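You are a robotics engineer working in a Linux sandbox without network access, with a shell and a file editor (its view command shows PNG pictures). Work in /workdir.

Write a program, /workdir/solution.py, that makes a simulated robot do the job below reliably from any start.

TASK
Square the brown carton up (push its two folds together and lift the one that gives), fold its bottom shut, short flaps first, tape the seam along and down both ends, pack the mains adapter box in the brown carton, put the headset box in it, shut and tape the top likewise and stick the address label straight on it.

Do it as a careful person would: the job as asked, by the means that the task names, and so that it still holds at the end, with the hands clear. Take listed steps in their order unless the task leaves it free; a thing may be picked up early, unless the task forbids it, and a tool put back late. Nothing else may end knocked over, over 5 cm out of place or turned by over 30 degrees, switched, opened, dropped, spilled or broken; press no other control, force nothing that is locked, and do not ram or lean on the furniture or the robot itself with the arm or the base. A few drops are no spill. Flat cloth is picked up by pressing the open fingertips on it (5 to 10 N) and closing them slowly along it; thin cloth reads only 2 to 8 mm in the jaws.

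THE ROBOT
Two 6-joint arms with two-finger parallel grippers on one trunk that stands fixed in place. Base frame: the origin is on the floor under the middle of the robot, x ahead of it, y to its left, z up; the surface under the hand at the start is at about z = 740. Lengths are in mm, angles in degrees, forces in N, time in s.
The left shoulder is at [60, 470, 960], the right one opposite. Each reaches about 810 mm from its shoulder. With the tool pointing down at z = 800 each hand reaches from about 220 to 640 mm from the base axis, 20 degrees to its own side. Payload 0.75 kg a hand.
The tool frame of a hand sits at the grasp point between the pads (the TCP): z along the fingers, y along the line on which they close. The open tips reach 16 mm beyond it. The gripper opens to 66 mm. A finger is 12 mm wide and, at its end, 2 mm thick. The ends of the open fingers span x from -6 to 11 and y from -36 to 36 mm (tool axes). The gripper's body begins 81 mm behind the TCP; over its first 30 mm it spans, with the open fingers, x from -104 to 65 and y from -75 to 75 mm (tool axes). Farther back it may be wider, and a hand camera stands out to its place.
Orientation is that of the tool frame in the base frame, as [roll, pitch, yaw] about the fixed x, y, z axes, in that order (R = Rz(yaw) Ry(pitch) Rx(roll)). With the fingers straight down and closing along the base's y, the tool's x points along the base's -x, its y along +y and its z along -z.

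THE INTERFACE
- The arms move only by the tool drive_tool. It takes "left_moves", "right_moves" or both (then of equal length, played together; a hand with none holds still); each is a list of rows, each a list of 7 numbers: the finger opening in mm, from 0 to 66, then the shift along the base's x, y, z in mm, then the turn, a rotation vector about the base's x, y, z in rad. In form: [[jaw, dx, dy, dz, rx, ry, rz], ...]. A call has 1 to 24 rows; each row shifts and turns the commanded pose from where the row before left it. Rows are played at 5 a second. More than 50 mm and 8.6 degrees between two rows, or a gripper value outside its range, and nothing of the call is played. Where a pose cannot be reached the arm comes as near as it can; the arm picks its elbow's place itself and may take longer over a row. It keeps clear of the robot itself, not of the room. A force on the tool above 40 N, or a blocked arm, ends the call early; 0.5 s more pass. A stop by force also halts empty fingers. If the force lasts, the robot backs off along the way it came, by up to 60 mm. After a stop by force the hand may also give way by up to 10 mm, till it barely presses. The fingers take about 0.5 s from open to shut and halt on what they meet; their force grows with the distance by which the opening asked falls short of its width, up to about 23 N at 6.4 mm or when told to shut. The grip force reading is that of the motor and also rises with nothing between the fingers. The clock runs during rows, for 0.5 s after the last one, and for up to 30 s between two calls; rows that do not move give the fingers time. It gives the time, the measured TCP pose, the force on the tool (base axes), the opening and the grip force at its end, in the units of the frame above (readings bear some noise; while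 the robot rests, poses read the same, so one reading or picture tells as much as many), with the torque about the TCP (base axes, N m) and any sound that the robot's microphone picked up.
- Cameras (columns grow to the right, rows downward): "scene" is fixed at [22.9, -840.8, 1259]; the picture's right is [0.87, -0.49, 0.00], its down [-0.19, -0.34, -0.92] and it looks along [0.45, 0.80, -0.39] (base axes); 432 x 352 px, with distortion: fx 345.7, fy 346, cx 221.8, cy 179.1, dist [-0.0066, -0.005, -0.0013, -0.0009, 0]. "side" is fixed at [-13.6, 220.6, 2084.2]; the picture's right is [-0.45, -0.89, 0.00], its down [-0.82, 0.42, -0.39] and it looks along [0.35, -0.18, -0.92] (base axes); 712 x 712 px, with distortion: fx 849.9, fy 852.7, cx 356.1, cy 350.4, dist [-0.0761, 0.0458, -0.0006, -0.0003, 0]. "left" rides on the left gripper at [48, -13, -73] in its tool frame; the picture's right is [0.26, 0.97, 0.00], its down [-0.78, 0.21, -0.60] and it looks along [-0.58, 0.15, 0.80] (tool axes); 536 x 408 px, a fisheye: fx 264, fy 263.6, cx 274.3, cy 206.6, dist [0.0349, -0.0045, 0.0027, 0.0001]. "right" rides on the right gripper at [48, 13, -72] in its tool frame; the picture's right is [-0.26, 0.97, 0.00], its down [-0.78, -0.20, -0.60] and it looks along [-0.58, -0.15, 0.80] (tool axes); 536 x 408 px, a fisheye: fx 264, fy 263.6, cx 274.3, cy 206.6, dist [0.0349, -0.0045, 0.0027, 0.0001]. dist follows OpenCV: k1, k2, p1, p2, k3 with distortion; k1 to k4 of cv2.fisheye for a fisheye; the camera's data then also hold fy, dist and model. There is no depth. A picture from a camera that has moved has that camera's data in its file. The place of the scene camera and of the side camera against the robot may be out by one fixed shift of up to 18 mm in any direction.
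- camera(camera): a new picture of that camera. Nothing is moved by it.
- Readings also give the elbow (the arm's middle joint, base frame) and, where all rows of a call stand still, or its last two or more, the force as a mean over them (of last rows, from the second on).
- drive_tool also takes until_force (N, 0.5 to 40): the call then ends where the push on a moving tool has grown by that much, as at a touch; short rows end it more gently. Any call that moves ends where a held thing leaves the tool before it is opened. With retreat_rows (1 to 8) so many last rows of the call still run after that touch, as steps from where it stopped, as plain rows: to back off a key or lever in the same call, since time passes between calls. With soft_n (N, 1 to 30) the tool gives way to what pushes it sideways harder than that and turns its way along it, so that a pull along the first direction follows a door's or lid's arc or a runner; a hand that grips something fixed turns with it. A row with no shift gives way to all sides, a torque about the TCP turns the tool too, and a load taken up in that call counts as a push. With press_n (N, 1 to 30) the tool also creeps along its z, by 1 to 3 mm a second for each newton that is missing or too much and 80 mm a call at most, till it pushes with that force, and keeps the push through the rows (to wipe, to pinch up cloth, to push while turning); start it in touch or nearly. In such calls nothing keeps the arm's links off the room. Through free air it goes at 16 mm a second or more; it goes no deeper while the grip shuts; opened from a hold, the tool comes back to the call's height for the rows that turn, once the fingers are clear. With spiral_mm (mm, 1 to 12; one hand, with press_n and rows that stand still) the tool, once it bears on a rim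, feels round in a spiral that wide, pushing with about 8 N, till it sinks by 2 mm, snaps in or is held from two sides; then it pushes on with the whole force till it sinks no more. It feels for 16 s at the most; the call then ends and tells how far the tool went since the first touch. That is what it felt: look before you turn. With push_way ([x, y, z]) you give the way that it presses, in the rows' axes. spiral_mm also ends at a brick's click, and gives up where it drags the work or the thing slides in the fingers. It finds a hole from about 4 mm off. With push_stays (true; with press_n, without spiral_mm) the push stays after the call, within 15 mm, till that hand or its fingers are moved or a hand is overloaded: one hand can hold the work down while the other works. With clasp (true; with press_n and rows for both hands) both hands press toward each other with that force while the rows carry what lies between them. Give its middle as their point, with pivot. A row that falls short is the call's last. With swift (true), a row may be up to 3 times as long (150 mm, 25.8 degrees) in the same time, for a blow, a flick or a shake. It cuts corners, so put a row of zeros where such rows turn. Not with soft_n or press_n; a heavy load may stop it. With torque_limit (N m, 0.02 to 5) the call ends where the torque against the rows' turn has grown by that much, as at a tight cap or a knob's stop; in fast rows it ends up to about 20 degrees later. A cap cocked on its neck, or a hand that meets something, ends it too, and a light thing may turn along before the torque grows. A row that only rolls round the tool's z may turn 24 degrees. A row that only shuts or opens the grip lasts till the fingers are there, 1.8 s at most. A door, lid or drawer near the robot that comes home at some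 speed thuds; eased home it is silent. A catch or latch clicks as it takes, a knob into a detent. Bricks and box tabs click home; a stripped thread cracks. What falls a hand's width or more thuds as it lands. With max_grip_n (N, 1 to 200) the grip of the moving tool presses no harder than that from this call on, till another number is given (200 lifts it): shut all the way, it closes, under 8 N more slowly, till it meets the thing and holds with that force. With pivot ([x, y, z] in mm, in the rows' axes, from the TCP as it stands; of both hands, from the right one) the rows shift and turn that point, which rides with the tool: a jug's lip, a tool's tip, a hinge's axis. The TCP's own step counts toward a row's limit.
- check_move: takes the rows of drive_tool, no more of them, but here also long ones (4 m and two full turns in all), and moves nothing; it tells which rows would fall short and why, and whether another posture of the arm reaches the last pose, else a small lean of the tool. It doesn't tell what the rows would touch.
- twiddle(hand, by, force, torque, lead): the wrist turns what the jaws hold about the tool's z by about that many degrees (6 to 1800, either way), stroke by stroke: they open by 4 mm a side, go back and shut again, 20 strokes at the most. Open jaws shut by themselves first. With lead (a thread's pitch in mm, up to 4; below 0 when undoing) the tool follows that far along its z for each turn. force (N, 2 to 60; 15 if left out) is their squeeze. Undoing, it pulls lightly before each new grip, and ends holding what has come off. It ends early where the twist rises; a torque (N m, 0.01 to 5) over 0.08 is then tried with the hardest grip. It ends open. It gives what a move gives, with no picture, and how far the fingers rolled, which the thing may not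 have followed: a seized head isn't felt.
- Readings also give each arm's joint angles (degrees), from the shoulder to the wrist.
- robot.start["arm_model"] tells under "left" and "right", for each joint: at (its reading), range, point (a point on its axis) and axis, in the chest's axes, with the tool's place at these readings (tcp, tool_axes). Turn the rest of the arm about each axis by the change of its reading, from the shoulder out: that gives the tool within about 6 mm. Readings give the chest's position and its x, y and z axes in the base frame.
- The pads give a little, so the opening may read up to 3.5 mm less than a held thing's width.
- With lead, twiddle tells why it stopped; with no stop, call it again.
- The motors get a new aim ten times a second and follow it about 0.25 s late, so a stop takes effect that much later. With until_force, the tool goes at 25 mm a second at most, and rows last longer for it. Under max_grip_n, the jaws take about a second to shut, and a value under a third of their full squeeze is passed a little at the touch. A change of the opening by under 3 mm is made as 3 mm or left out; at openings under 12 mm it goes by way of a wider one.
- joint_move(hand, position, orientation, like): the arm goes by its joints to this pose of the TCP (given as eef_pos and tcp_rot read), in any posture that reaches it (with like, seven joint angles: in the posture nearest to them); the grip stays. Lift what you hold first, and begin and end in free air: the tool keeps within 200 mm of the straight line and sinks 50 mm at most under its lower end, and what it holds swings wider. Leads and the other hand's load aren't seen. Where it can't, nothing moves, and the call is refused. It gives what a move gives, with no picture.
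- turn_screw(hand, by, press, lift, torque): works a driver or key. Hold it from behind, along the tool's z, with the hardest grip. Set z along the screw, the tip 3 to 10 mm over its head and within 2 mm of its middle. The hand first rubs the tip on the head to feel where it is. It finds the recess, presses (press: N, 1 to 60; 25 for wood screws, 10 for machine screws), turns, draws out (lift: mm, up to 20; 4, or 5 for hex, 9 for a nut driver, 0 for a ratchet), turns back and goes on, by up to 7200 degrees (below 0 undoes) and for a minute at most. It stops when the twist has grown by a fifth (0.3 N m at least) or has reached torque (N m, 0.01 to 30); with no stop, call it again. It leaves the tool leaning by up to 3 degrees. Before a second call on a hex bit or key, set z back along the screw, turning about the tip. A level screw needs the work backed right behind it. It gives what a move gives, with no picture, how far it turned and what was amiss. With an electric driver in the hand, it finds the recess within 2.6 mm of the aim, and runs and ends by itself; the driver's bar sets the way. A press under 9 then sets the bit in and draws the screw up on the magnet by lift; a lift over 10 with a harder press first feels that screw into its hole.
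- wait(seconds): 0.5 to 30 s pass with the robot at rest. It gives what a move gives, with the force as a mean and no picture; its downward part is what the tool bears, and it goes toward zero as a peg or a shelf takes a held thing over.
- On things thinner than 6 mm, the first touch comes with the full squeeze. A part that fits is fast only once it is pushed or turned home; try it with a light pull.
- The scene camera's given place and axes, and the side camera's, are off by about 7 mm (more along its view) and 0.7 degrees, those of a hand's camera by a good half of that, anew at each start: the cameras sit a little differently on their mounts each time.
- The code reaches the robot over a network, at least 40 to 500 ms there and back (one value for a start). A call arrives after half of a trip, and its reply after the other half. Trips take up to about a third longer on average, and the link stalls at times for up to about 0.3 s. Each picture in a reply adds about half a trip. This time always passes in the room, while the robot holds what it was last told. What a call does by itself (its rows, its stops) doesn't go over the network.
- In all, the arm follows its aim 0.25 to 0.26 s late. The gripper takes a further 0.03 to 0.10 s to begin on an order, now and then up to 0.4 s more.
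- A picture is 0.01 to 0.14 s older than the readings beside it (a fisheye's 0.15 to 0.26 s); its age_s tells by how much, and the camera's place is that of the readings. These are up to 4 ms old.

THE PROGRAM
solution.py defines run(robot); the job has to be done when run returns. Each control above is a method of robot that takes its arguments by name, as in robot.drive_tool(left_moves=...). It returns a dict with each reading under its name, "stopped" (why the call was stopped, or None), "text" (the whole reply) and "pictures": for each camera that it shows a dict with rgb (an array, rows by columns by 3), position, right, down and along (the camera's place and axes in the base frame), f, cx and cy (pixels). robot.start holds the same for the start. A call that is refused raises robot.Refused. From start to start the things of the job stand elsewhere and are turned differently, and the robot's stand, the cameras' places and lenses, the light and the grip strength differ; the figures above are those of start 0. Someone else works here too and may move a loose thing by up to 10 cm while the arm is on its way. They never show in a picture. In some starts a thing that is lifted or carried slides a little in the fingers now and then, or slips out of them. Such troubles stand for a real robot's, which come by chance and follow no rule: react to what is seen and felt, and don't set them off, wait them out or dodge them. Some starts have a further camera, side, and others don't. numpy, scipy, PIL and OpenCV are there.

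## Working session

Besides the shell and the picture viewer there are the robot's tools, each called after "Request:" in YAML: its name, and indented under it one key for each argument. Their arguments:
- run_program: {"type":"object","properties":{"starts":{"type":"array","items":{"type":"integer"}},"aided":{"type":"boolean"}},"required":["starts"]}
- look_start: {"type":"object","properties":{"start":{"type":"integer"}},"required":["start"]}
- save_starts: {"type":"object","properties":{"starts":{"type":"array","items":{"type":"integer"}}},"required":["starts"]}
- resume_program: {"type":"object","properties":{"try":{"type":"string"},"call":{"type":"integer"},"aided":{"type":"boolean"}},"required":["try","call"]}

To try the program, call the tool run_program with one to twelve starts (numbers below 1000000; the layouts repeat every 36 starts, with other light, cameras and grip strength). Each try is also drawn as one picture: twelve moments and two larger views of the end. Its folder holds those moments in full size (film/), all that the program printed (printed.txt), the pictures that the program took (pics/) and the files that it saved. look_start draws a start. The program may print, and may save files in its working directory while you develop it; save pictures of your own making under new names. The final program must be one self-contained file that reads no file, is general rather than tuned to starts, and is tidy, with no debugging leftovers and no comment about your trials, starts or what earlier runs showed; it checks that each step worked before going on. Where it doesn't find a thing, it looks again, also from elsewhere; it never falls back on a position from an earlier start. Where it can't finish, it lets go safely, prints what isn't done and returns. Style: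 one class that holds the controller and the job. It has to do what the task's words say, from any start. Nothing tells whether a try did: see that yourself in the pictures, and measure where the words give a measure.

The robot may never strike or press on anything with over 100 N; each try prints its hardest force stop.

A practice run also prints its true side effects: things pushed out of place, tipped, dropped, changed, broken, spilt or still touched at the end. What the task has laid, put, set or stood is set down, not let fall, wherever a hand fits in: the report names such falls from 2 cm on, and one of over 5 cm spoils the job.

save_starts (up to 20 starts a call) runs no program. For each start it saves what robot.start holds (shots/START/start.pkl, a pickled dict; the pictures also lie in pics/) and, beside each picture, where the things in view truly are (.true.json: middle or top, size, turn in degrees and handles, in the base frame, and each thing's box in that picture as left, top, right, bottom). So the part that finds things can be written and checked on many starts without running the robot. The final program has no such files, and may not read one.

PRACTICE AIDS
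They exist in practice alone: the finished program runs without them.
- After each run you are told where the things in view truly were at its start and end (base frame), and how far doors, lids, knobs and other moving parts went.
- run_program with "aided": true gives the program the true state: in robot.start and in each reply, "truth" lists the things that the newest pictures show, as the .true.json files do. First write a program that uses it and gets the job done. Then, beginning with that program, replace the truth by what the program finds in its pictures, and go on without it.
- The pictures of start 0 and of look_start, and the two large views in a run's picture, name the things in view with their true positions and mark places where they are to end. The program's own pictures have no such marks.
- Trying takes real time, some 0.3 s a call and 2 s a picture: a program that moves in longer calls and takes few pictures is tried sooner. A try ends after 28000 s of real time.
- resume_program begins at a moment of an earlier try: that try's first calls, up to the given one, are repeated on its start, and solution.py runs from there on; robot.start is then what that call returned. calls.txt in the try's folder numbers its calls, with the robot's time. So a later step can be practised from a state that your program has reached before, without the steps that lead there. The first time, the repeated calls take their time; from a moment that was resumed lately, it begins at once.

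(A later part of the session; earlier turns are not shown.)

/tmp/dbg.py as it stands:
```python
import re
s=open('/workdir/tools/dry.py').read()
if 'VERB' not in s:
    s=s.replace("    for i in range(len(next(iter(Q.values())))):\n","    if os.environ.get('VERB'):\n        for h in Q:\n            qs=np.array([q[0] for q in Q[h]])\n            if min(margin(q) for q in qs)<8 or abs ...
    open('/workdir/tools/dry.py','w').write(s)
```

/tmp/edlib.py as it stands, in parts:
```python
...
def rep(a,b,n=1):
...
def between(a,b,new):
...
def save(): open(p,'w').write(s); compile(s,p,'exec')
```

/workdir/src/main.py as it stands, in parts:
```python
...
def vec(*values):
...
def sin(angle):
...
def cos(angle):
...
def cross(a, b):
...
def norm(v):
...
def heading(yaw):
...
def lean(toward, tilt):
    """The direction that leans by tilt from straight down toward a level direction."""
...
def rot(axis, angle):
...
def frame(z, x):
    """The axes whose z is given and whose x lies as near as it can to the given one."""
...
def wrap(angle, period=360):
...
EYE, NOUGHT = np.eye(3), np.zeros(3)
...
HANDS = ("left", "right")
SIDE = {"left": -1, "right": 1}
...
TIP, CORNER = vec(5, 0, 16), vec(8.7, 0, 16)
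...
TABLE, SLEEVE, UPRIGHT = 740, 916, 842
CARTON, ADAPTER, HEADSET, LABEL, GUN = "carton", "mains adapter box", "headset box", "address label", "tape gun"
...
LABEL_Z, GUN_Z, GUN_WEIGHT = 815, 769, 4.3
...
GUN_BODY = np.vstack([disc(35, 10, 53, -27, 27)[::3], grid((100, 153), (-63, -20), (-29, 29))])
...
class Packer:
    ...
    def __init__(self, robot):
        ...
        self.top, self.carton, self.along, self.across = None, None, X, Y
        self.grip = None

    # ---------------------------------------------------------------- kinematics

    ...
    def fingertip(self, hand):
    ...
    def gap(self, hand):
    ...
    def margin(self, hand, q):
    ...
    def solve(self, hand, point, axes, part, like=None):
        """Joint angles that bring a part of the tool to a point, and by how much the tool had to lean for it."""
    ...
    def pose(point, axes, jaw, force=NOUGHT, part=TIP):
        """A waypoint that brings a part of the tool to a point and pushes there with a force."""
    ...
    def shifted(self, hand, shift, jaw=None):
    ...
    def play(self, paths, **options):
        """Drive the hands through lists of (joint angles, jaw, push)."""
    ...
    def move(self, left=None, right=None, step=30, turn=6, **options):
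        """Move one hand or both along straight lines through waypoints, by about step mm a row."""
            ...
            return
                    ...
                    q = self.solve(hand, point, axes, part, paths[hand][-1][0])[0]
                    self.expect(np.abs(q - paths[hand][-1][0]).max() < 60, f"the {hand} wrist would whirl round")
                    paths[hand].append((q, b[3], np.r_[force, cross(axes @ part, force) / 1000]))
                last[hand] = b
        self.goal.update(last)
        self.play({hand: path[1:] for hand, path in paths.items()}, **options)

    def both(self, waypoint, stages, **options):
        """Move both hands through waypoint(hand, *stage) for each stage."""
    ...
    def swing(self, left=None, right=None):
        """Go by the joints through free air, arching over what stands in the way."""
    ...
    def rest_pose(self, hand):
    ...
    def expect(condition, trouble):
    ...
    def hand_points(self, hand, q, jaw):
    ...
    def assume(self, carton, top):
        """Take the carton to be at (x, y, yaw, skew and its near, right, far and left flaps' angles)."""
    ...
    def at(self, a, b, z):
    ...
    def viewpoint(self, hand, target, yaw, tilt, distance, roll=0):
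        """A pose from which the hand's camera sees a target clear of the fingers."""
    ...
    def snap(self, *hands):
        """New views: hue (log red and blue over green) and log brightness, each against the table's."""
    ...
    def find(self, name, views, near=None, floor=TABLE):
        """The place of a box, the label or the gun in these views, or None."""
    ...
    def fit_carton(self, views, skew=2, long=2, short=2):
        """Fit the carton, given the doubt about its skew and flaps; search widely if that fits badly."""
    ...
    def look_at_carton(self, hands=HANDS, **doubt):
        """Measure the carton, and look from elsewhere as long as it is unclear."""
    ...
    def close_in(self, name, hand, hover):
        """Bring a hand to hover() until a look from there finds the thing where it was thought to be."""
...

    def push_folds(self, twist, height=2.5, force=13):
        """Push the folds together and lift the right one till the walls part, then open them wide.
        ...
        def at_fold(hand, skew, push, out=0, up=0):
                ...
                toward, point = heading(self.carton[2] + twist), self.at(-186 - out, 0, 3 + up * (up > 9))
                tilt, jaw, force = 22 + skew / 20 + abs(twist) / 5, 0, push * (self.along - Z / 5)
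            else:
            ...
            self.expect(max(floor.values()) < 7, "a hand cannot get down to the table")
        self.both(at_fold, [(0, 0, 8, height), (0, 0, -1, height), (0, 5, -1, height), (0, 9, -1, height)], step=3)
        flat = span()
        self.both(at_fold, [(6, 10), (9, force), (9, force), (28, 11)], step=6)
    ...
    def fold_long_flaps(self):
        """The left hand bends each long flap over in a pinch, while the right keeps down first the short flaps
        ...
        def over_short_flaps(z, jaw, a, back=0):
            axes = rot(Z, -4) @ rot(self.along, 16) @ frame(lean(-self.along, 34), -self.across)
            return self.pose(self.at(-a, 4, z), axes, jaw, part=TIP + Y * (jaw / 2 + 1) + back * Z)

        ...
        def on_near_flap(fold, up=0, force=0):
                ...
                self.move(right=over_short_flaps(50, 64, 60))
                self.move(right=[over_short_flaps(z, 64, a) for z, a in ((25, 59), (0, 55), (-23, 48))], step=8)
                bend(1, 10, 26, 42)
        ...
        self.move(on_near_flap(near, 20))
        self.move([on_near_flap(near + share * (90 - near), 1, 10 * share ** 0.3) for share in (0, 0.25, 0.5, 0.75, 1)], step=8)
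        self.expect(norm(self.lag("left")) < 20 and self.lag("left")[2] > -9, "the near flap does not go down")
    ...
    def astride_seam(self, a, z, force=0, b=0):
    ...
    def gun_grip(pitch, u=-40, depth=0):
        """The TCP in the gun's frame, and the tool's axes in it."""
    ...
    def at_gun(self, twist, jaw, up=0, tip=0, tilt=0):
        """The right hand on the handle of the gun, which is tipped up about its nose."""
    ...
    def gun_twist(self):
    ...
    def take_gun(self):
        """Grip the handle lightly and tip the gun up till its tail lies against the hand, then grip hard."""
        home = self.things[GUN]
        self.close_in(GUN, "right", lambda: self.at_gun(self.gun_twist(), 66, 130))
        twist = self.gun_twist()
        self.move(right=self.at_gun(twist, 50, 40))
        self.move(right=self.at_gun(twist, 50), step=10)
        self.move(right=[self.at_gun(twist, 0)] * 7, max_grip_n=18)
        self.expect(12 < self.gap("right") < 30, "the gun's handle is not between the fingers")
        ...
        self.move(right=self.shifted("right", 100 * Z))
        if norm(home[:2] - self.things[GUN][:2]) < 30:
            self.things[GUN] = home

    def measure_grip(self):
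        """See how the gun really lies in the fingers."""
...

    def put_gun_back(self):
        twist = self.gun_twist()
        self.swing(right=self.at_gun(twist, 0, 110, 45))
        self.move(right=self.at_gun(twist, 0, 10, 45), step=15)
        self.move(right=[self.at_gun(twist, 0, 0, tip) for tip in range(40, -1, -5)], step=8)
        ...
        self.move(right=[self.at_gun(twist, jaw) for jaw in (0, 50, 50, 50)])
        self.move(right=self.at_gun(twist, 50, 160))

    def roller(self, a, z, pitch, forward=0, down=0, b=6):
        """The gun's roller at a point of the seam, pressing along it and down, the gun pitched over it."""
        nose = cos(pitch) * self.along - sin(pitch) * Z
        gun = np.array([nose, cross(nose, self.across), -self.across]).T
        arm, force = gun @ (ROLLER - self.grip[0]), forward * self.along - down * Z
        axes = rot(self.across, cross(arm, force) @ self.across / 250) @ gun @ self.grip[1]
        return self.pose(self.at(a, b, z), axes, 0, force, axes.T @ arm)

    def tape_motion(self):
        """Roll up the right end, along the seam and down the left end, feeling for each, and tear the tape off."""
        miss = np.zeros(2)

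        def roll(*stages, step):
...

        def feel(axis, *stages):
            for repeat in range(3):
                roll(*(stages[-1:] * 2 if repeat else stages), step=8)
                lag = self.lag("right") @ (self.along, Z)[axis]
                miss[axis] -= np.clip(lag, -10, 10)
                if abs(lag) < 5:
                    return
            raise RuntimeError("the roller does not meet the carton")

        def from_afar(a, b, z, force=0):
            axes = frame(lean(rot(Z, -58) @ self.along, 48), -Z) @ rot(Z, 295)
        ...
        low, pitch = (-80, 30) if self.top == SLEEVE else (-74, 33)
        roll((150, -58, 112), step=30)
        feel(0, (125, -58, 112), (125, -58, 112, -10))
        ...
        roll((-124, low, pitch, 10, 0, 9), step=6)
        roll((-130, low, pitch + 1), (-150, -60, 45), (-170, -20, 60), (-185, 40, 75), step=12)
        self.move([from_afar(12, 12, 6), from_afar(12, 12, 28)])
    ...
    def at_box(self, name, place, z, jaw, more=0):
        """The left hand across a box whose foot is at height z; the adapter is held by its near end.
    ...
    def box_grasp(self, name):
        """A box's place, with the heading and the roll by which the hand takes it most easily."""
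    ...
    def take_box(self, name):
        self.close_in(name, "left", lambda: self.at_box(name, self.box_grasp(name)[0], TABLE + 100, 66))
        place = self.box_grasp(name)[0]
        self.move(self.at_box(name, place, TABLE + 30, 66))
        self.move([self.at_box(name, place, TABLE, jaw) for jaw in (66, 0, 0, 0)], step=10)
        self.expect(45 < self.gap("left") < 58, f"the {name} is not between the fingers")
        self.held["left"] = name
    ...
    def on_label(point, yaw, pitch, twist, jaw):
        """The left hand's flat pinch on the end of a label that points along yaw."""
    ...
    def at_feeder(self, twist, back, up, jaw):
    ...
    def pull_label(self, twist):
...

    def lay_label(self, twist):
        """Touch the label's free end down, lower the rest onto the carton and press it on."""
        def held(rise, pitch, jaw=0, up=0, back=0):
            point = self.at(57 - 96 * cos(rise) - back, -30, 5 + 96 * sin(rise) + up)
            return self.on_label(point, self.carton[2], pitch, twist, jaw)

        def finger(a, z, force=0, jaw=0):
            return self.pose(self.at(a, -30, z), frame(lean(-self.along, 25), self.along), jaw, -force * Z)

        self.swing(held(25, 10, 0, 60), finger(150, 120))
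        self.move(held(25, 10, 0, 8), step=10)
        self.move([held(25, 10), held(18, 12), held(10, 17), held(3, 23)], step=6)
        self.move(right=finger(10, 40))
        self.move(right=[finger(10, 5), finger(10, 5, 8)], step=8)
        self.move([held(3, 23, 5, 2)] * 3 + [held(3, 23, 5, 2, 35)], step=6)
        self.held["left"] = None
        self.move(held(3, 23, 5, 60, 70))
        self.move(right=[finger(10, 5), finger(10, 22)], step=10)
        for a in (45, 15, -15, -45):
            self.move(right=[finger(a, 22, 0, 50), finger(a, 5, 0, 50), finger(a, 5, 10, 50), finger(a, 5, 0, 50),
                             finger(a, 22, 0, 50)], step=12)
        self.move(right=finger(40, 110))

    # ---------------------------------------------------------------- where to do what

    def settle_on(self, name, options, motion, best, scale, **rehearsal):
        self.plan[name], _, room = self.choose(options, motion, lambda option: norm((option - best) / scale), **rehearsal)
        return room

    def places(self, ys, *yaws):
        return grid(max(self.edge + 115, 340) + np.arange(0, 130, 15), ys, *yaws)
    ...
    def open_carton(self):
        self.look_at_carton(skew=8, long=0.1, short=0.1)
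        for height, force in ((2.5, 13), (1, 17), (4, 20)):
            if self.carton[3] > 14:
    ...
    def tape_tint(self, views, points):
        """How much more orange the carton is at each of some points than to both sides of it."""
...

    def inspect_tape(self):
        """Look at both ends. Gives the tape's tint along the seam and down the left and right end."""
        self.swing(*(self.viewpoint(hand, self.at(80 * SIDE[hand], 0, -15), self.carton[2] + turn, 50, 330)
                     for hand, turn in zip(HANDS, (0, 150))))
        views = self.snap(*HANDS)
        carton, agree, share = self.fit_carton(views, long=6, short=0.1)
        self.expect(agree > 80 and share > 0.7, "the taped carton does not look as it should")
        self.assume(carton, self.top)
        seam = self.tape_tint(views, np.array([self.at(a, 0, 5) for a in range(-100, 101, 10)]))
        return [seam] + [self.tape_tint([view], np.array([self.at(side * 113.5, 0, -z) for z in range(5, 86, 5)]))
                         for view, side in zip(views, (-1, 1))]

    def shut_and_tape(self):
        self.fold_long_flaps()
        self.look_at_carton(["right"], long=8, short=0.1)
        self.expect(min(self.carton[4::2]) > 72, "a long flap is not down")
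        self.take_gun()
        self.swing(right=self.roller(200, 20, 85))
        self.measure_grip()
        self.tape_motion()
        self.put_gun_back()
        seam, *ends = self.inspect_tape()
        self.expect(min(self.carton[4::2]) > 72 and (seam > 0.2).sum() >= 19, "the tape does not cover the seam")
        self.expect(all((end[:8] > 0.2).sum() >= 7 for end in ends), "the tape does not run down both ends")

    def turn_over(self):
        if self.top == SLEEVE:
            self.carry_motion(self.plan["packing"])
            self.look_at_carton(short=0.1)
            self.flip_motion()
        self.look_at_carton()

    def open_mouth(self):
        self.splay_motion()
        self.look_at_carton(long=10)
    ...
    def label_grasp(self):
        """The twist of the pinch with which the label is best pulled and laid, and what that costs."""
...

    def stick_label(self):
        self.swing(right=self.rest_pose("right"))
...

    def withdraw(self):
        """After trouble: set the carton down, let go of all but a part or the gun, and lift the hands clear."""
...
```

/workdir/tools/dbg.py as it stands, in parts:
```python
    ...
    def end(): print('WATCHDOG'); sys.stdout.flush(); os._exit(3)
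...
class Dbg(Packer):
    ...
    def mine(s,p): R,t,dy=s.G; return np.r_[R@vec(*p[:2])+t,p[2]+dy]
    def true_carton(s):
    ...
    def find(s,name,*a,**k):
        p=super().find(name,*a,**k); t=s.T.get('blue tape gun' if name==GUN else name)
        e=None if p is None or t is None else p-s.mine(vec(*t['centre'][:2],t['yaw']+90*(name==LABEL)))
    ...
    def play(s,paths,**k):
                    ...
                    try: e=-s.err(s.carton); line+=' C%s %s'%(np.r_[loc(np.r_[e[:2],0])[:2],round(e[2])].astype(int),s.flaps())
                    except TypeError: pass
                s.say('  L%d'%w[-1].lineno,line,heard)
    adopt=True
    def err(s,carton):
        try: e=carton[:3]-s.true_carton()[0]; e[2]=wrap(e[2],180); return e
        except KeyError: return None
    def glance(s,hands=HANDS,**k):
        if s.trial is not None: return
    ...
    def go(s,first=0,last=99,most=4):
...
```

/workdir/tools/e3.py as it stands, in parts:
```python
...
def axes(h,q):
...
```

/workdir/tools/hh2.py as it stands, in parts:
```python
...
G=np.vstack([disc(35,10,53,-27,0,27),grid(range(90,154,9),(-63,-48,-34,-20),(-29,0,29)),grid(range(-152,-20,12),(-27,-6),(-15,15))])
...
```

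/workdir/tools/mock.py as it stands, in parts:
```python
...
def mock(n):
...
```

View /workdir/view/a.png

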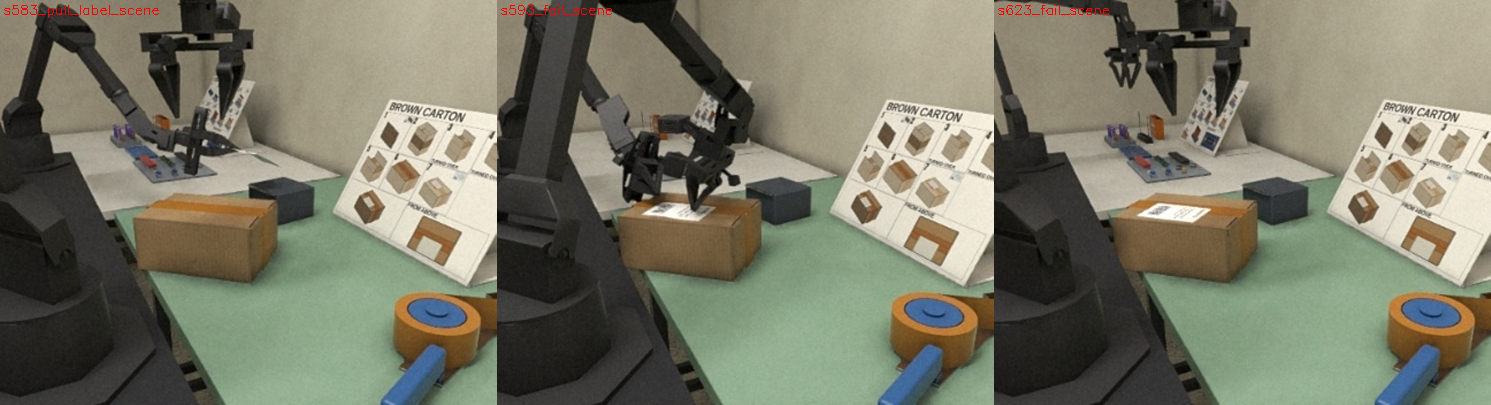

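```bash
cd /workdir; cat tools/hh2.py; cat tools/edlib.py; cat tools/mall.sh; cat > /tmp/k.py <<'E'
import sys; sys.path.insert(0,'/workdir/tools')
from mock import *
s=mock(17)
for place in ((370,-95,-48),(340,-150,-40),(460,-110,-47),(400,-20,-52)):
  for top in (SLEEVE,UPRIGHT):
    s.assume(np.r_[place,np.full(5,90)],top); s.grip=s.gun_grip(49,-45,10); o=[]
    for a,z,p in ((125,-58,112),(125,-58,124),(125,-58,134),(124,0,124),(-85,15,47),(-106,15,70),(-106,15,80),(-124,-78,31),(-124,-78,22)):
        try:
            w=s.roller(a,z,p); q,sl=s.solve('right',*w[:3]); pts=s.hand_points('right',q,22)[:-len(GUN_BODY)]
            o.append('%d:q5 %d m%d s%d z%d x%d'%(p,q[4],s.margin('right',q),sl,pts[:,2].min()-740,pts[:,0].min()))
        except RuntimeError: o.append('%d:X'%p)
    print(place,top,' | '.join(o))
E
python /tmp/k.py
```

```text
import sys; sys.path.insert(0,'/workdir/tools')
from hh import *
G=np.vstack([disc(35,10,53,-27,0,27),grid(range(90,154,9),(-63,-48,-34,-20),(-29,0,29)),grid(range(-152,-20,12),(-27,-6),(-15,15))])
class H2(M):
    def imagine(s,hand,w,like):
        Packer.imagine(s,hand,w,like); s.J[hand]=w[3]
        P=[s.tool(h)[0]+np.vstack([dense(s.J[h])]+[(G-s.grip[0])@s.grip[1]]*(h=='right'))@s.tool(h)[1].T for h in HANDS]
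        e=s.links('right',s.aim['right'])[3]; P[1]=np.vstack([P[1],np.linspace(e[2],e[3],12)])
        d=KDTree(P[0]).query(P[1])[0].min()
        ln=[f.lineno for f in traceback.extract_stack() if f.filename.endswith('main.py') and f.name not in('move','swing','both','push','roll','feel')][-1]
        o='%d %s %s sl%d hh%.0f'%(ln,hand[0],s.aim[hand].round().astype(int),s.solve(hand,*w[:3],like)[1],d)
        if o!=s.o.get(hand) and (d<60 or 'sl0' not in o): print(o)
        s.o[hand]=o
s=mock(17); s.__class__=H2; s.J=dict(left=66,right=0); s.o={}
for top in (SLEEVE,UPRIGHT):
    s.assume(np.r_[370,-95,-45,np.full(5,90)],top); s.grip=s.gun_grip(49,-46,8)
    def m(): s.swing(s.astride_seam(-50,5),s.roller(200,20,85)); s.tape_motion()
    print(s.rehearse(m,ignore=BOXES)[0])
p='/workdir/src/main.py'; s=open(p).read()
def rep(a,b,n=1):
    global s
    assert s.count(a)==n,(s.count(a),a); s=s.replace(a,b)
def between(a,b,new):
    global s
    i=s.index(a); j=s.index(b,i) if b else len(s); s=s[:i]+new+s[j:]
def save(): open(p,'w').write(s); compile(s,p,'exec')
export OMP_NUM_THREADS=1; cd /workdir; (timeout 560 python3 tools/mock.py $(seq 0 17) > /tmp/m1 2>&1 & timeout 560 python3 tools/mock.py $(seq 18 35) > /tmp/m2 2>&1; wait); cat /tmp/m1 /tmp/m2
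(370, -95, -48) 916 112:q5 53 m55 s0 z254 x431 | 124:q5 62 m47 s0 z229 x467 | 134:q5 69 m39 s0 z204 x486 | 124:q5 68 m50 s0 z287 x466 | 47:q5 86 m36 s0 z327 x57 | 70:q5 72 m51 s0 z355 x119 | 80:q5 63 m58 s0 z358 x156 | 31:q5 95 m8 s0 z183 x-8 | 22:q5 94 m6 s4 z151 x-31
(370, -95, -48) 842 112:q5 45 m50 s0 z180 x431 | 124:q5 56 m41 s0 z155 x467 | 134:q5 64 m32 s0 z130 x486 | 124:q5 60 m46 s0 z213 x466 | 47:q5 78 m35 s0 z253 x57 | 70:q5 61 m51 s0 z281 x119 | 80:q5 51 m57 s0 z284 x156 | 31:q5 91 m3 s0 z109 x-8 | 22:q5 90 m2 s5 z80 x-31
(340, -150, -40) 916 112:q5 63 m54 s0 z254 x433 | 124:q5 72 m44 s0 z229 x471 | 134:q5 79 m36 s0 z204 x493 | 124:q5 78 m47 s0 z287 x470 | 47:q5 77 m48 s0 z327 x12 | 70:q5 63 m62 s0 z355 x83 | 80:q5 56 m69 s0 z358 x125 | 31:q5 85 m34 s0 z183 x-63 | 22:q5 91 m26 s0 z147 x-81
(340, -150, -40) 842 112:q5 54 m49 s0 z180 x433 | 124:q5 66 m39 s0 z155 x471 | 134:q5 74 m29 s0 z130 x493 | 124:q5 71 m44 s0 z213 x470 | 47:q5 70 m54 s0 z253 x12 | 70:q5 53 m68 s0 z281 x83 | 80:q5 44 m71 s0 z284 x125 | 31:q5 81 m26 s0 z109 x-63 | 22:q5 88 m17 s0 z73 x-81
(460, -110, -47) 916 112:q5 64 m36 s0 z254 x526 | 124:q5 74 m26 s0 z229 x561 | 134:q5 81 m16 s0 z204 x581 | 124:q5 81 m25 s0 z287 x561 | 47:q5 76 m38 s0 z327 x144 | 70:q5 66 m49 s0 z355 x208 | 80:q5 60 m53 s0 z358 x246 | 31:q5 83 m16 s0 z183 x77 | 22:q5 88 m6 s0 z147 x61
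(460, -110, -47) 842 112:q5 56 m33 s0 z180 x526 | 124:q5 67 m23 s0 z155 x561 | 134:q5 75 m12 s0 z130 x581 | 124:q5 72 m26 s0 z213 x561 | 47:q5 69 m37 s0 z253 x144 | 70:q5 54 m49 s0 z281 x208 | 80:q5 47 m53 s0 z284 x246 | 31:q5 80 m11 s0 z109 x77 | 22:q5 85 m1 s1 z74 x59
(400, -20, -52) 916 112:q5 47 m50 s0 z254 x441 | 124:q5 54 m44 s0 z229 x478 | 134:q5 60 m37 s0 z204 x496 | 124:q5 60 m46 s0 z287 x478 | 47:q5 83 m22 s10 z332 x76 | 70:q5 80 m28 s4 z356 x145 | 80:q5 79 m29 s0 z358 x188 | 31:q5 80 m10 s17 z195 x13 | 22:q5 81 m5 s20 z163 x-10
(400, -20, -52) 842 112:q5 38 m45 s0 z180 x441 | 124:q5 48 m38 s0 z155 x478 | 134:q5 56 m31 s0 z130 x496 | 124:q5 52 m43 s0 z213 x478 | 47:q5 83 m16 s6 z257 x85 | 70:q5 75 m27 s0 z281 x153 | 80:q5 63 m37 s0 z284 x188 | 31:q5 78 m4 s16 z126 x18 | 22:q5 77 m3 s21 z98 x-5
```

```bash
cd /workdir; cp src/main.py src/main_089.py; cat > /tmp/e1.py <<'E'
import sys; sys.path.insert(0,'/workdir/tools')
from edlib import *
# roller lean
rep('''    def roller(self, a, z, pitch, forward=0, down=0, b=6):
        """The gun's roller at a point of the seam, pressing along it and down, the gun pitched over it."""
        nose = cos(pitch) * self.along - sin(pitch) * Z
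        gun = np.array([nose, cross(nose, self.across), -self.across]).T
''','''    def roller(self, a, z, pitch, forward=0, down=0):
        """The gun's roller at a point of the seam, pressing along it and down, the gun pitched over it.
        It leans a little across the seam, so that the pressure keeps its tail against the hand."""
        nose = cos(pitch) * self.along - sin(pitch) * Z
        gun = np.array([nose, cross(nose, self.across), -self.across]).T @ rot(Y, 5)
''')
rep("self.pose(self.at(a, b, z), axes, 0, force, axes.T @ arm)","self.pose(self.at(a, 4, z), axes, 0, force, axes.T @ arm)")
between("        def feel(axis, *stages):","        def from_afar",'''        def feel(axis, *stages):
            for repeat in range(3):
                roll(*(stages[-1:] * 2 if repeat else stages), step=8)
                lag = self.lag("right") @ (self.along, Z)[axis]
                if abs(lag) < 4 or self.gap("right") > unstrained + 1.5:
                    return
                miss[axis] -= np.clip(lag, -8, 8) * (repeat < 2)
            self.expect(abs(lag) < 10, "the roller does not meet the carton")

''')
rep("        miss = np.zeros(2)\n","        miss, unstrained = np.zeros(2), self.gap(\"right\")\n")
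between("        roll((150, -58, 112), step=30)","        roll((-130, low, pitch + 1)",'''        roll((150, -58, 124), step=30)
        feel(0, (125, -58, 124), (125, -58, 124, -8.5))
        roll((124, -2, 124, -8.5), (124, 12, 120, -3), (124, 32, 108), (94, 32, 94), step=6)
        feel(1, (94, 17, 90), (94, 16, 90, 0, 9))
        roll((min(102, 102 + self.lag("right") @ self.along), 16, 90, 0, 9), step=6)
        feel(1, (50, 15, 85, 0, 9))
        self.move([self.shifted("left", NOUGHT), self.shifted("left", 20 * Z), self.astride_seam(-70, 60, b=30)])
        self.swing(from_afar(-30, 53, 50))
        self.move([from_afar(-30, 53, 6), from_afar(-30, 53, 6, 9)], step=10)
        miss[0] = min(miss[0], 0)
        feel(1, (-30, 15, 76, 0, 9), (-80, 15, 70, 0, 9))
        roll((-106, 15, 68, 0, 9), (-110, 15, 66, 0, 3), (-138, 18, 45), (-138, -8, 30), step=6)
        self.move([from_afar(-30, 53, 6), from_afar(-30, 53, 22), from_afar(12, 12, 22), from_afar(12, 12, 6),
                   from_afar(12, 12, 6, 11)], step=12)
        feel(0, (-125, -8, 30), (-125, -8, 30, 8.5))
        roll((-124, low, pitch, 8.5), step=6)
''')
rep("on_near_flap(near + share * (90 - near), 1, 10 * share ** 0.3)","on_near_flap(near + share * (90 - near), 1, 12.5 * share ** 0.3)")
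# holding the short flaps
rep("rot(self.along, 16) @ frame(lean(-self.along, 34), -self.across)","rot(self.along, 22) @ frame(lean(-self.along, 37), -self.across)")
rep("((25, 59), (0, 55), (-23, 48))","((25, 59), (0, 55), (-15, 48))")
rep("self.pose(self.at(-a, 4, z), axes, jaw, part=TIP + Y * (jaw / 2 + 1) + back * Z)","self.pose(self.at(-a, 1, z), axes, jaw, part=TIP + Y * (jaw / 2 + 1) + back * Z)")
# whirl
rep('''                    self.expect(np.abs(q - paths[hand][-1][0]).max() < 60, f"the {hand} wrist would whirl round")
''','''                    self.expect(np.abs(q - paths[hand][-1][0]).max() < 60 or abs(q[4]) < 8, f"the {hand} wrist would whirl")
''')
rep('''        self.play({hand: path[1:] for hand, path in paths.items()}, **options)
''','''        self.play(self.smoothed(paths), **options)

    @staticmethod
    def smoothed(paths):
        """The paths without their first points, and with further points where a joint has far to go."""
        finer = {hand: [] for hand in paths}
        for legs in zip(*(zip(path, path[1:]) for path in paths.values())):
            count = int(max(np.abs(b[0] - a[0]).max() for a, b in legs) // 25) + 1
            for hand, (a, b) in zip(paths, legs):
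                finer[hand] += [(a[0] + (b[0] - a[0]) * (i + 1) / count, *b[1:]) for i in range(count)]
        return finer
''')
# take box
rep('''        place = self.box_grasp(name)[0]
        self.move(self.at_box(name, place, TABLE + 30, 66))
''','''        place = self.box_grasp(name)[0]
        self.swing(self.at_box(name, place, TABLE + 100, 66))
        self.move(self.at_box(name, place, TABLE + 30, 66))
''')
# push folds
rep("push * (self.along - Z / 5)","0.8 * push * self.along - min(push, 4.5) * Z")
rep('''        self.both(at_fold, [(0, 0, 8, height), (0, 0, -1, height), (0, 5, -1, height), (0, 9, -1, height)], step=3)
''','''        self.both(at_fold, [(0, 0, 8, height), (0, 0, 3, height), (0, 0, 3, height)], step=3)
        wanted = floor["right"] + TABLE + 2.2 + height
        for _ in range(0 if self.trial else 5):
            error = wanted - self.fingertip("right")[2]
            if abs(error) < 0.4:
                break
            floor["right"] += 0.8 * error
            self.move(right=[at_fold("right", 0, 0, 3, height)] * 2)
        self.both(at_fold, [(0, 0, -1, height), (0, 5, -1, height), (0, 9, -1, height)], step=3)
''')
rep("def push_folds(self, twist, height=2.5, force=13):","def push_folds(self, twist, height=2.3, force=13):")
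rep("((2.5, 13), (1, 17), (4, 20))","((2.3, 13), (3.2, 16), (1.5, 16))")
# label
between("    def lay_label(self, twist):","    # ---------------------------------------------------------------- where",'''    def lay_label(self, twist):
        """Touch the label's free end down, lower the rest onto the carton and let go while a finger holds it."""
        middle = -0.9 * abs(twist)

        def held(rise, pitch, jaw=0, up=0, back=0):
            point = self.at(middle + 57 - 96 * cos(rise) - back, -30, 5 + 96 * sin(rise) + up)
            return self.on_label(point, self.carton[2], pitch, twist, jaw)

        self.swing(held(25, 10, 0, 60), self.finger_on_top(150, -30, 120))
        self.move(held(25, 10, 0, 8), step=10)
        self.move([held(25, 10), held(18, 12), held(10, 17), held(3, 23)], step=6)
        self.expect(norm(self.lag("left")) < 15, "the label cannot be lowered")
        self.move(right=self.finger_on_top(middle + 10, -30, 40))
        self.move(right=[self.finger_on_top(middle + 10, -30, 5, force) for force in (0, 8)], step=8)
        self.held["left"] = None
        self.move([held(3, 23, 5, 2)] * 3 + [held(3, 23, 5, 2, 35)], step=6)
        self.move(held(3, 23, 5, 60, 70))
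        self.move(right=[self.finger_on_top(middle + 10, -30, z) for z in (5, 22)], step=10)
        self.press_label(middle, -30)

    def finger_on_top(self, a, b, z, force=0, jaw=0):
        return self.pose(self.at(a, b, z), frame(lean(-self.along, 25), self.along), jaw, -force * Z)

    def press_label(self, a, b):
        for spot in a + vec(45, 15, -15, -45):
            self.move(right=[self.finger_on_top(spot, b, z, force, 50) for z, force in
                             ((22, 0), (5, 0), (5, 10), (5, 0), (22, 0))], step=12)
        self.move(right=self.finger_on_top(40, b, 110))

''')
between("    def stick_label(self):","    def withdraw(self):",'''    def label_on_carton(self):
        """Where the label lies on the carton, as (a, b, turn), if it does."""
        views = self.look_at_carton(long=1, short=0.1)
        place = self.find(LABEL, views, np.r_[self.at(-10, -30, 0)[:2], self.carton[2]], TABLE + UPRIGHT + 5 - LABEL_Z)
        if place is not None:
            a, b, turn = (place - self.carton[:3]) @ rot(Z, self.carton[2])
            if abs(a) < 100 and abs(b) < 65:
                return a, b, wrap(turn, 180)
        return None

    def stick_label(self):
        self.swing(right=self.rest_pose("right"))
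        if not self.label_pulled:
            self.close_in(LABEL, "left", lambda: self.at_feeder(self.label_grasp()[0], 70, 60, 66))
            self.label_pulled = True
            self.pull_label(self.label_grasp()[0])
        laid = self.held["left"] == LABEL
        if laid:
            self.lay_label(self.label_grasp()[0])
        place = self.label_on_carton()
        self.label_pulled = place is not None
        self.expect(place is not None, "the label is not on the carton")
        if not laid:
            self.swing(right=self.finger_on_top(*place[:2], 110))
            self.press_label(*place[:2])
        self.expect(abs(place[2]) < 8, "the label is askew")

''')
rep("        self.grip = None\n\n    # ---------------------------------------------------------------- kinematics","        self.grip, self.gun_home, self.gun_astray, self.taped, self.label_pulled = None, None, False, set(), False\n\n    # ---------------------------------------------------------------- kinematics")
# gun home
rep('''        home = self.things[GUN]
        self.close_in(GUN, "right", lambda: self.at_gun(self.gun_twist(), 66, 130))
        twist = self.gun_twist()
''','''        self.close_in(GUN, "right", lambda: self.at_gun(self.gun_twist(), 66, 130))
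        if self.gun_home is None or not self.gun_astray and norm((self.gun_home - self.things[GUN])[:2]) > 30:
            self.gun_home = self.things[GUN]
        twist, self.gun_astray = self.gun_twist(), True
''')
rep('''        if norm(home[:2] - self.things[GUN][:2]) < 30:
            self.things[GUN] = home
''','')
rep('''    def put_gun_back(self):
        twist = self.gun_twist()
''','''    def put_gun_back(self):
        self.things[GUN] = self.gun_home
        twist = self.gun_twist()
''')
rep('''        self.move(right=self.at_gun(twist, 50, 160))
''','''        self.move(right=self.at_gun(twist, 50, 160))
        self.gun_astray = False
''')
between("    def inspect_tape(self):","    def turn_over(self):",'''    def inspect_tape(self):
        """Look at both ends. Gives the tape's tint along the seam and down the left and right end."""
        self.swing(*(self.viewpoint(hand, self.at(80 * SIDE[hand], 0, -15), self.carton[2] + turn, 50, 330)
                     for hand, turn in zip(HANDS, (0, 150))))
        views = self.snap(*HANDS)
        carton, agree, share = self.fit_carton(views, long=6, short=0.1)
        self.expect(agree > 80 and share > 0.7, "the taped carton does not look as it should")
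        self.assume(carton, self.top)
        seam = self.tape_tint(views, np.array([self.at(a, 0, 5) for a in range(-100, 101, 10)]))
        return [seam] + [self.tape_tint([view], np.array([self.at(side * 113.5, 0, -z) for z in range(5, 86, 5)]))
                         for view, side in zip(views, (-1, 1))]

    def is_taped(self):
        seam, *ends = self.inspect_tape()
        return (min(self.carton[4::2]) > 72 and (seam > 0.2).sum() >= 19
                and all((end[:8] > 0.2).sum() >= 7 for end in ends))

    def shut_and_tape(self):
        if self.top not in self.taped or not self.is_taped():
            self.fold_long_flaps()
            self.look_at_carton(["right"], long=8, short=0.1)
            self.expect(min(self.carton[4::2]) > 72, "a long flap is not down")
            self.take_gun()
            self.swing(right=self.roller(200, 20, 85))
            self.measure_grip()
            self.tape_motion()
            self.taped.add(self.top)
            self.put_gun_back()
            self.expect(self.is_taped(), "the tape does not run along the seam and down both ends")
        if self.gun_astray:
            self.take_gun()
            self.put_gun_back()

''')
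save()
E
python /tmp/e1.py; python - <<'E'
p='/workdir/tools/dbg.py'; s=open(p).read()
s=s.replace("""                    except TypeError: pass
""","""                    except TypeError: pass
                    g=s.T.get('blue tape gun')
                    if w[-1].name=='tape_motion' and g and g.get('handles') and s.reading['time_s']-g['t']<1:
                        h=g['handles'][0]; h=h if isinstance(h,list) else h.get('centre') or h.get('point') or h.get('position'); c=s.true_carton()[0]; ac=heading(c[2]+90)*np.sign(heading(c[2]+90)@s.across)
                        M=lambda p:(np.r_[s.mine(np.r_[p[:2],0])[:2]-c[:2],0])@ac
                        line=line.replace(' C[',' G[b%.0f lean%.0f t%d] C['%(M(g['centre'])+1.48*(M(g['centre'])-M(h)),math.degrees((M(g['centre'])-M(h))/95),g['tilt']))
""")
open(p,'w').write(s)
import pickle; r=pickle.load(open('/workdir/runs/089_start78/v091.pkl','rb')); print(r['T']['blue tape gun'])
E
python tools/hh2.py | head -40; sed -n '/def find(self/,/def calibrate/p' src/main.py
```

```text
{'name': 'blue tape gun', 'centre': [510.0, -259.0, 1082.0], 'size': [307.0, 125.0, 58.0], 'yaw': -62.0, 'tilt': 88, 'foot_top_z': [923.0, 1241.0], 'handles': [[493.0, -240.0, 1173.0]], 't': 828.8}
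409 l [ 68  26  89 -37  27  51] sl0 hh0
1177 r [ 65  -1  91 -31  51  25] sl0 hh17
1177 r [ 76   6  84 -41  60  35] sl0 hh22
1178 l [ 44  36  73  52  54 -19] sl0 hh22
1178 r [ 80  10  79 -43  64  37] sl0 hh39
1178 r [ 82  12  77 -46  66  37] sl0 hh39
1178 r [ 94  33  54 -60  85  31] sl0 hh44
1178 r [ 98  47  46 -70  92  27] sl0 hh57
1179 l [ 44  36  73  52  54 -19] sl0 hh57
1179 l [ 44  35  72  50  56 -17] sl0 hh57
1179 l [48 46 55 47 57 -9] sl0 hh51
1181 l [48 46 55 47 57 -9] sl0 hh51
1181 r [ 97  44  52 -70  90  29] sl0 hh43
1181 r [ 98  46  51 -72  91  27] sl0 hh31
1182 l [48 46 55 47 57 -9] sl0 hh31
1182 r [ 98  50  58 -72  88  37] sl0 hh60
1183 l [48 46 55 47 57 -9] sl0 hh60
1183 r [ 95  37  63 -62  80  42] sl0 hh51
1183 r [ 91  26  66 -52  75  41] sl0 hh41
1183 r [ 85  17  64 -39  71  37] sl0 hh48
1184 l [48 46 55 47 57 -9] sl0 hh48
1184 l [48 45 53 45 59 -6] sl0 hh42
0
409 l [ 68  33  93 -55  20  71] sl0 hh1
1177 r [ 65   1 103 -39  39  37] sl0 hh17
1177 r [ 76   8  96 -47  50  46] sl0 hh22
1178 l [ 44  42  77  58  49 -30] sl0 hh22
1178 r [ 80  12  91 -49  54  48] sl0 hh39
1178 r [ 82  14  89 -51  57  48] sl0 hh39
1178 r [ 94  35  66 -62  79  42] sl0 hh44
1178 r [ 98  51  54 -70  88  37] sl0 hh57
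1179 l [ 44  42  77  58  49 -30] sl0 hh57
1179 l [ 44  41  76  57  50 -28] sl0 hh57
1179 l [ 48  51  60  52  50 -18] sl0 hh51
1181 l [ 48  51  60  52  50 -18] sl0 hh51
1181 r [ 97  48  59 -70  86  39] sl0 hh43
1181 r [ 98  50  58 -72  88  37] sl0 hh31
1182 l [ 48  51  60  52  50 -18] sl0 hh31
1182 r [ 97  53  63 -71  84  46] sl0 hh52
1183 l [ 48  51  60  52  50 -18] sl0 hh52
    def find(self, name, views, near=None, floor=TABLE):
        """The place of a box, the label or the gun in these views, or None."""
        def shape(place):
            return self.thing_shape(name, place, floor)

        if near is not None:
            place, agree, share = self.fit(views, shape, near, vec(20, 20, 12))
            if agree > 15 and share > 0.75:
                return place
        if name == GUN:
            guesses = [np.r_[middle - (rot(Z, yaw) @ vec(35, 10, 0))[:2], yaw]
                       for middle in self.blobs(views, "blue", GUN_Z + 24, 1500, 6000) for yaw in range(-180, 180, 10)]
        else:
            colour, z = ("white", LABEL_Z + floor - TABLE) if name == LABEL else (BOXES[name][0], floor + 25)
            guesses = [np.r_[middle, yaw] for middle in self.blobs(views, colour, z, 2000, 12000)
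                       for yaw in range(-90, 90, 15)]
        if near is not None:
            guesses = [guess for guess in guesses if norm(guess[:2] - near[:2]) < 180]
        place, agree, share = self.locate(views, shape, guesses, vec(20, 20, 12), 6 if name == LABEL else 3)
        return place if agree > 15 and share > 0.6 else None

    def calibrate(self, views):
```

```bash
cd /workdir; sed -n 1170,1190p src/main.py | cut -c1-130; cp src/main.py /tmp/new.py; cp src/main_089.py src/main.py; python tools/hh2.py | sort -t'h' -k3 -n | head -8; cp /tmp/new.py src/main.py
```

```text
        feel(1, (94, 17, 90), (94, 16, 90, 0, 9))
        roll((min(102, 102 + self.lag("right") @ self.along), 16, 90, 0, 9), step=6)
        feel(1, (50, 15, 85, 0, 9))
        self.move([self.shifted("left", NOUGHT), self.shifted("left", 20 * Z), self.astride_seam(-70, 60, b=30)])
        self.swing(from_afar(-30, 53, 50))
        self.move([from_afar(-30, 53, 6), from_afar(-30, 53, 6, 9)], step=10)
        miss[0] = min(miss[0], 0)
        feel(1, (-30, 15, 76, 0, 9), (-80, 15, 70, 0, 9))
        roll((-106, 15, 68, 0, 9), (-110, 15, 66, 0, 3), (-138, 18, 45), (-138, -8, 30), step=6)
        self.move([from_afar(-30, 53, 6), from_afar(-30, 53, 22), from_afar(12, 12, 22), from_afar(12, 12, 6),
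                   from_afar(12, 12, 6, 11)], step=12)
        feel(0, (-125, -8, 30), (-125, -8, 30, 8.5))
        roll((-124, low, pitch, 8.5), step=6)
        roll((-130, low, pitch + 1), (-150, -60, 45), (-170, -20, 60), (-185, 40, 75), step=12)
        self.move([from_afar(12, 12, 6), from_afar(12, 12, 28)])
        self.move(self.shifted("left", vec(65, 180, 55)))
        roll((-100, 110, 85), step=30)

    # ---------------------------------------------------------------- turning over and packing

    def carry_motion(self, to):
0
3.0
399 l [ 68  26  89 -37  27  51] sl0 hh0
399 l [ 68  33  93 -55  20  71] sl0 hh1
1157 r [ 69   8  79 -35  62  25] sl0 hh17
1157 r [ 69  10  92 -41  52  35] sl0 hh17
1158 r [ 91  38  48 -58  88  27] sl0 hh22
1158 r [ 91  39  60 -59  81  38] sl0 hh22
```

```bash
cd /workdir; (timeout 280 python3 tools/mock.py 0 6 14 22 > /tmp/m1 2>&1 & timeout 280 python3 tools/mock.py 35 2 13 31 > /tmp/m2 2>&1; wait); cat /tmp/m1 /tmp/m2 | cut -c1-250; sed -n 1,60p tools/mock.py | cut -c1-200
```

```text
0 7s bo345,-95,-48 pa345,-70,-82 op-80,0,0,0 to375,-95,-48 st360,-150 P300,300,-69 TAKEm r0 c59
6 35s bo340,-95,-48 pa340,-40,-82 !11 op-120,0,0,0 !26{tape: 0} to370,-95,-48 st340,-30 !13{tape: 9} P360,300,-47 TAKEm r0 c40 P420,360,-25 TAKEh r0 c36
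14 26s bo340,-95,-52 !6 pa340,-70,-82 !8 op0,0,0,25 !10{stan: -2} to340,-145,-52 !6 st355,-60 !19{addr: 11, stan: -1} P400,220,-47 TAKEm r0 c82 P500,220,-47 TAKEh r0 c61
22 19s bo363,-95,-48 !6 pa363,-70,-90 !11 op-40,160,0,0 !8 to363,-120,-48 st378,-60 !8 P480,220,-3 TAKEm r0 c127 P580,200,63 TAKEh r-18 c18
35 27s bo340,-95,-48 pa340,-70,-82 !13 op0,0,-30,0 !10{tape: 12} to370,-95,-48 st355,-30 P340,360,-47 TAKEm r0 c48 P280,280,-47 TAKEh r18 c3
2 16s bo340,-95,-48 pa340,-70,-82 !8 op-40,80,0,-25 to370,-95,-48 st355,-60 P440,200,-3 TAKEm r0 c57 P560,200,85 TAKEh r0 c50
13 13s bo359,-70,-44 pa359,-40,-90 !8 op0,40,0,0 to374,-95,-48 st374,-30 P660,240,-69 !6 TAKEm r0 c58 P520,40,63 !37{addr: 6}
31 17s bo443,-95,-48 !12 pa443,-40,-106 !12 op-40,120,0,0 !8 to443,-20,-52 !14 st473,-60 !13 P400,380,-3 TAKEm r0 c90 P500,300,-25 TAKEh r9 c60
"""offline rehearsal of the plan on the 36 layouts"""
import sys; sys.path.insert(0,'/workdir/tools')
from rep import *
LOUD=os.environ.get('LOUD'); LAY=pickle.load(open('/workdir/tools/layouts.pkl','rb'))
class M(Packer):
    loud=False
    def imagine(s,hand,w,like):
        if s.loud and s.depth==1:
            q,sl=s.solve(hand,*w[:3],like); st=sl+max(0,6-s.margin(hand,q))+.7*max(0,11-abs(q[4])); r={n[:9]:round(r) for n,r in s.clearances(s.hand_points(hand,q,w[3])).items() if r<(3 if n=='stand' 
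            if st>2 or r: print('   ',[(f.name,f.lineno) for f in traceback.extract_stack() if f.filename.endswith('main.py') and f.name not in('move','swing','both','push','roll')][-1],hand,q.round()
        super().imagine(hand,w,like)
    depth=0
    def rehearse(s,*a,**k):
        s.depth+=1
        try: return super().rehearse(*a,**k)
        finally: s.depth-=1
    def choose(s,options,motion,dislike=lambda o:0,**k):
        o,c,p=super().choose(options,motion,dislike,**k)
        if s.trial is None:
            s.loud=LOUD; s.rehearse(lambda:motion(o),**k); s.loud=False; own=c-dislike(o)
            s.out.append('%s%s%s'%(motion.__qualname__.split('.')[1][5:7] if 'motion' in motion.__name__ else motion.__name__[:2].replace('<l','P'),','.join('%.0f'%x for x in np.ravel(o)),' !%.0f%s'%(
        return o,c,p
    def take_box(s,name): g=s.box_grasp(name); s.out.pop(); s.out.append('TAKE%s r%.0f c%.0f'%(name[0],g[0][3],min(v for k,v in s.clearances(g[2]).items() if k not in(name,'stand'))))
    def park_motion(s,*a): pass
def mock(n):
    st=pickle.load(open('/workdir/shots/%d/start.pkl'%n,'rb'))
    class R: start=st; Refused=RuntimeError
    s=M(R()); s.out=[]; L=LAY[n]; T={k.replace('brown ',''):v for k,v in L['T'].items()}; s.edge=L['edge']; s.things=true_things(T); f=true_flat(T); s.assume(np.r_[f,2],None)
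    if GUN not in s.things: s.things[GUN]=vec(s.edge+240,L["end"]-850,10)
    s.backdrop=np.where(abs(YS-f[1])<230,s.edge+430,1000.)
    c=(grid(XS,YS)-f[:2])@rot(Z,f[2])[:2,:2]
    s.bare=(XS[:,None]>s.edge)&(YS<L['end']-5)&(XS[:,None]<np.minimum(s.backdrop,s.edge+560))&~(np.abs(c)<(190,130)).all(1).reshape(len(XS),-1)
    return s
if __name__=='__main__':
    for n in map(int,sys.argv[1:]) if sys.argv[1:] else range(36):
        s=mock(n); t=time.process_time()
        try: s.clear_the_way()
        except RuntimeError as e: s.out.append('FAIL '+str(e)[:20])
        print(n,'%.0fs'%(time.process_time()-t),' '.join(s.out).replace("'",''),flush=True)
```

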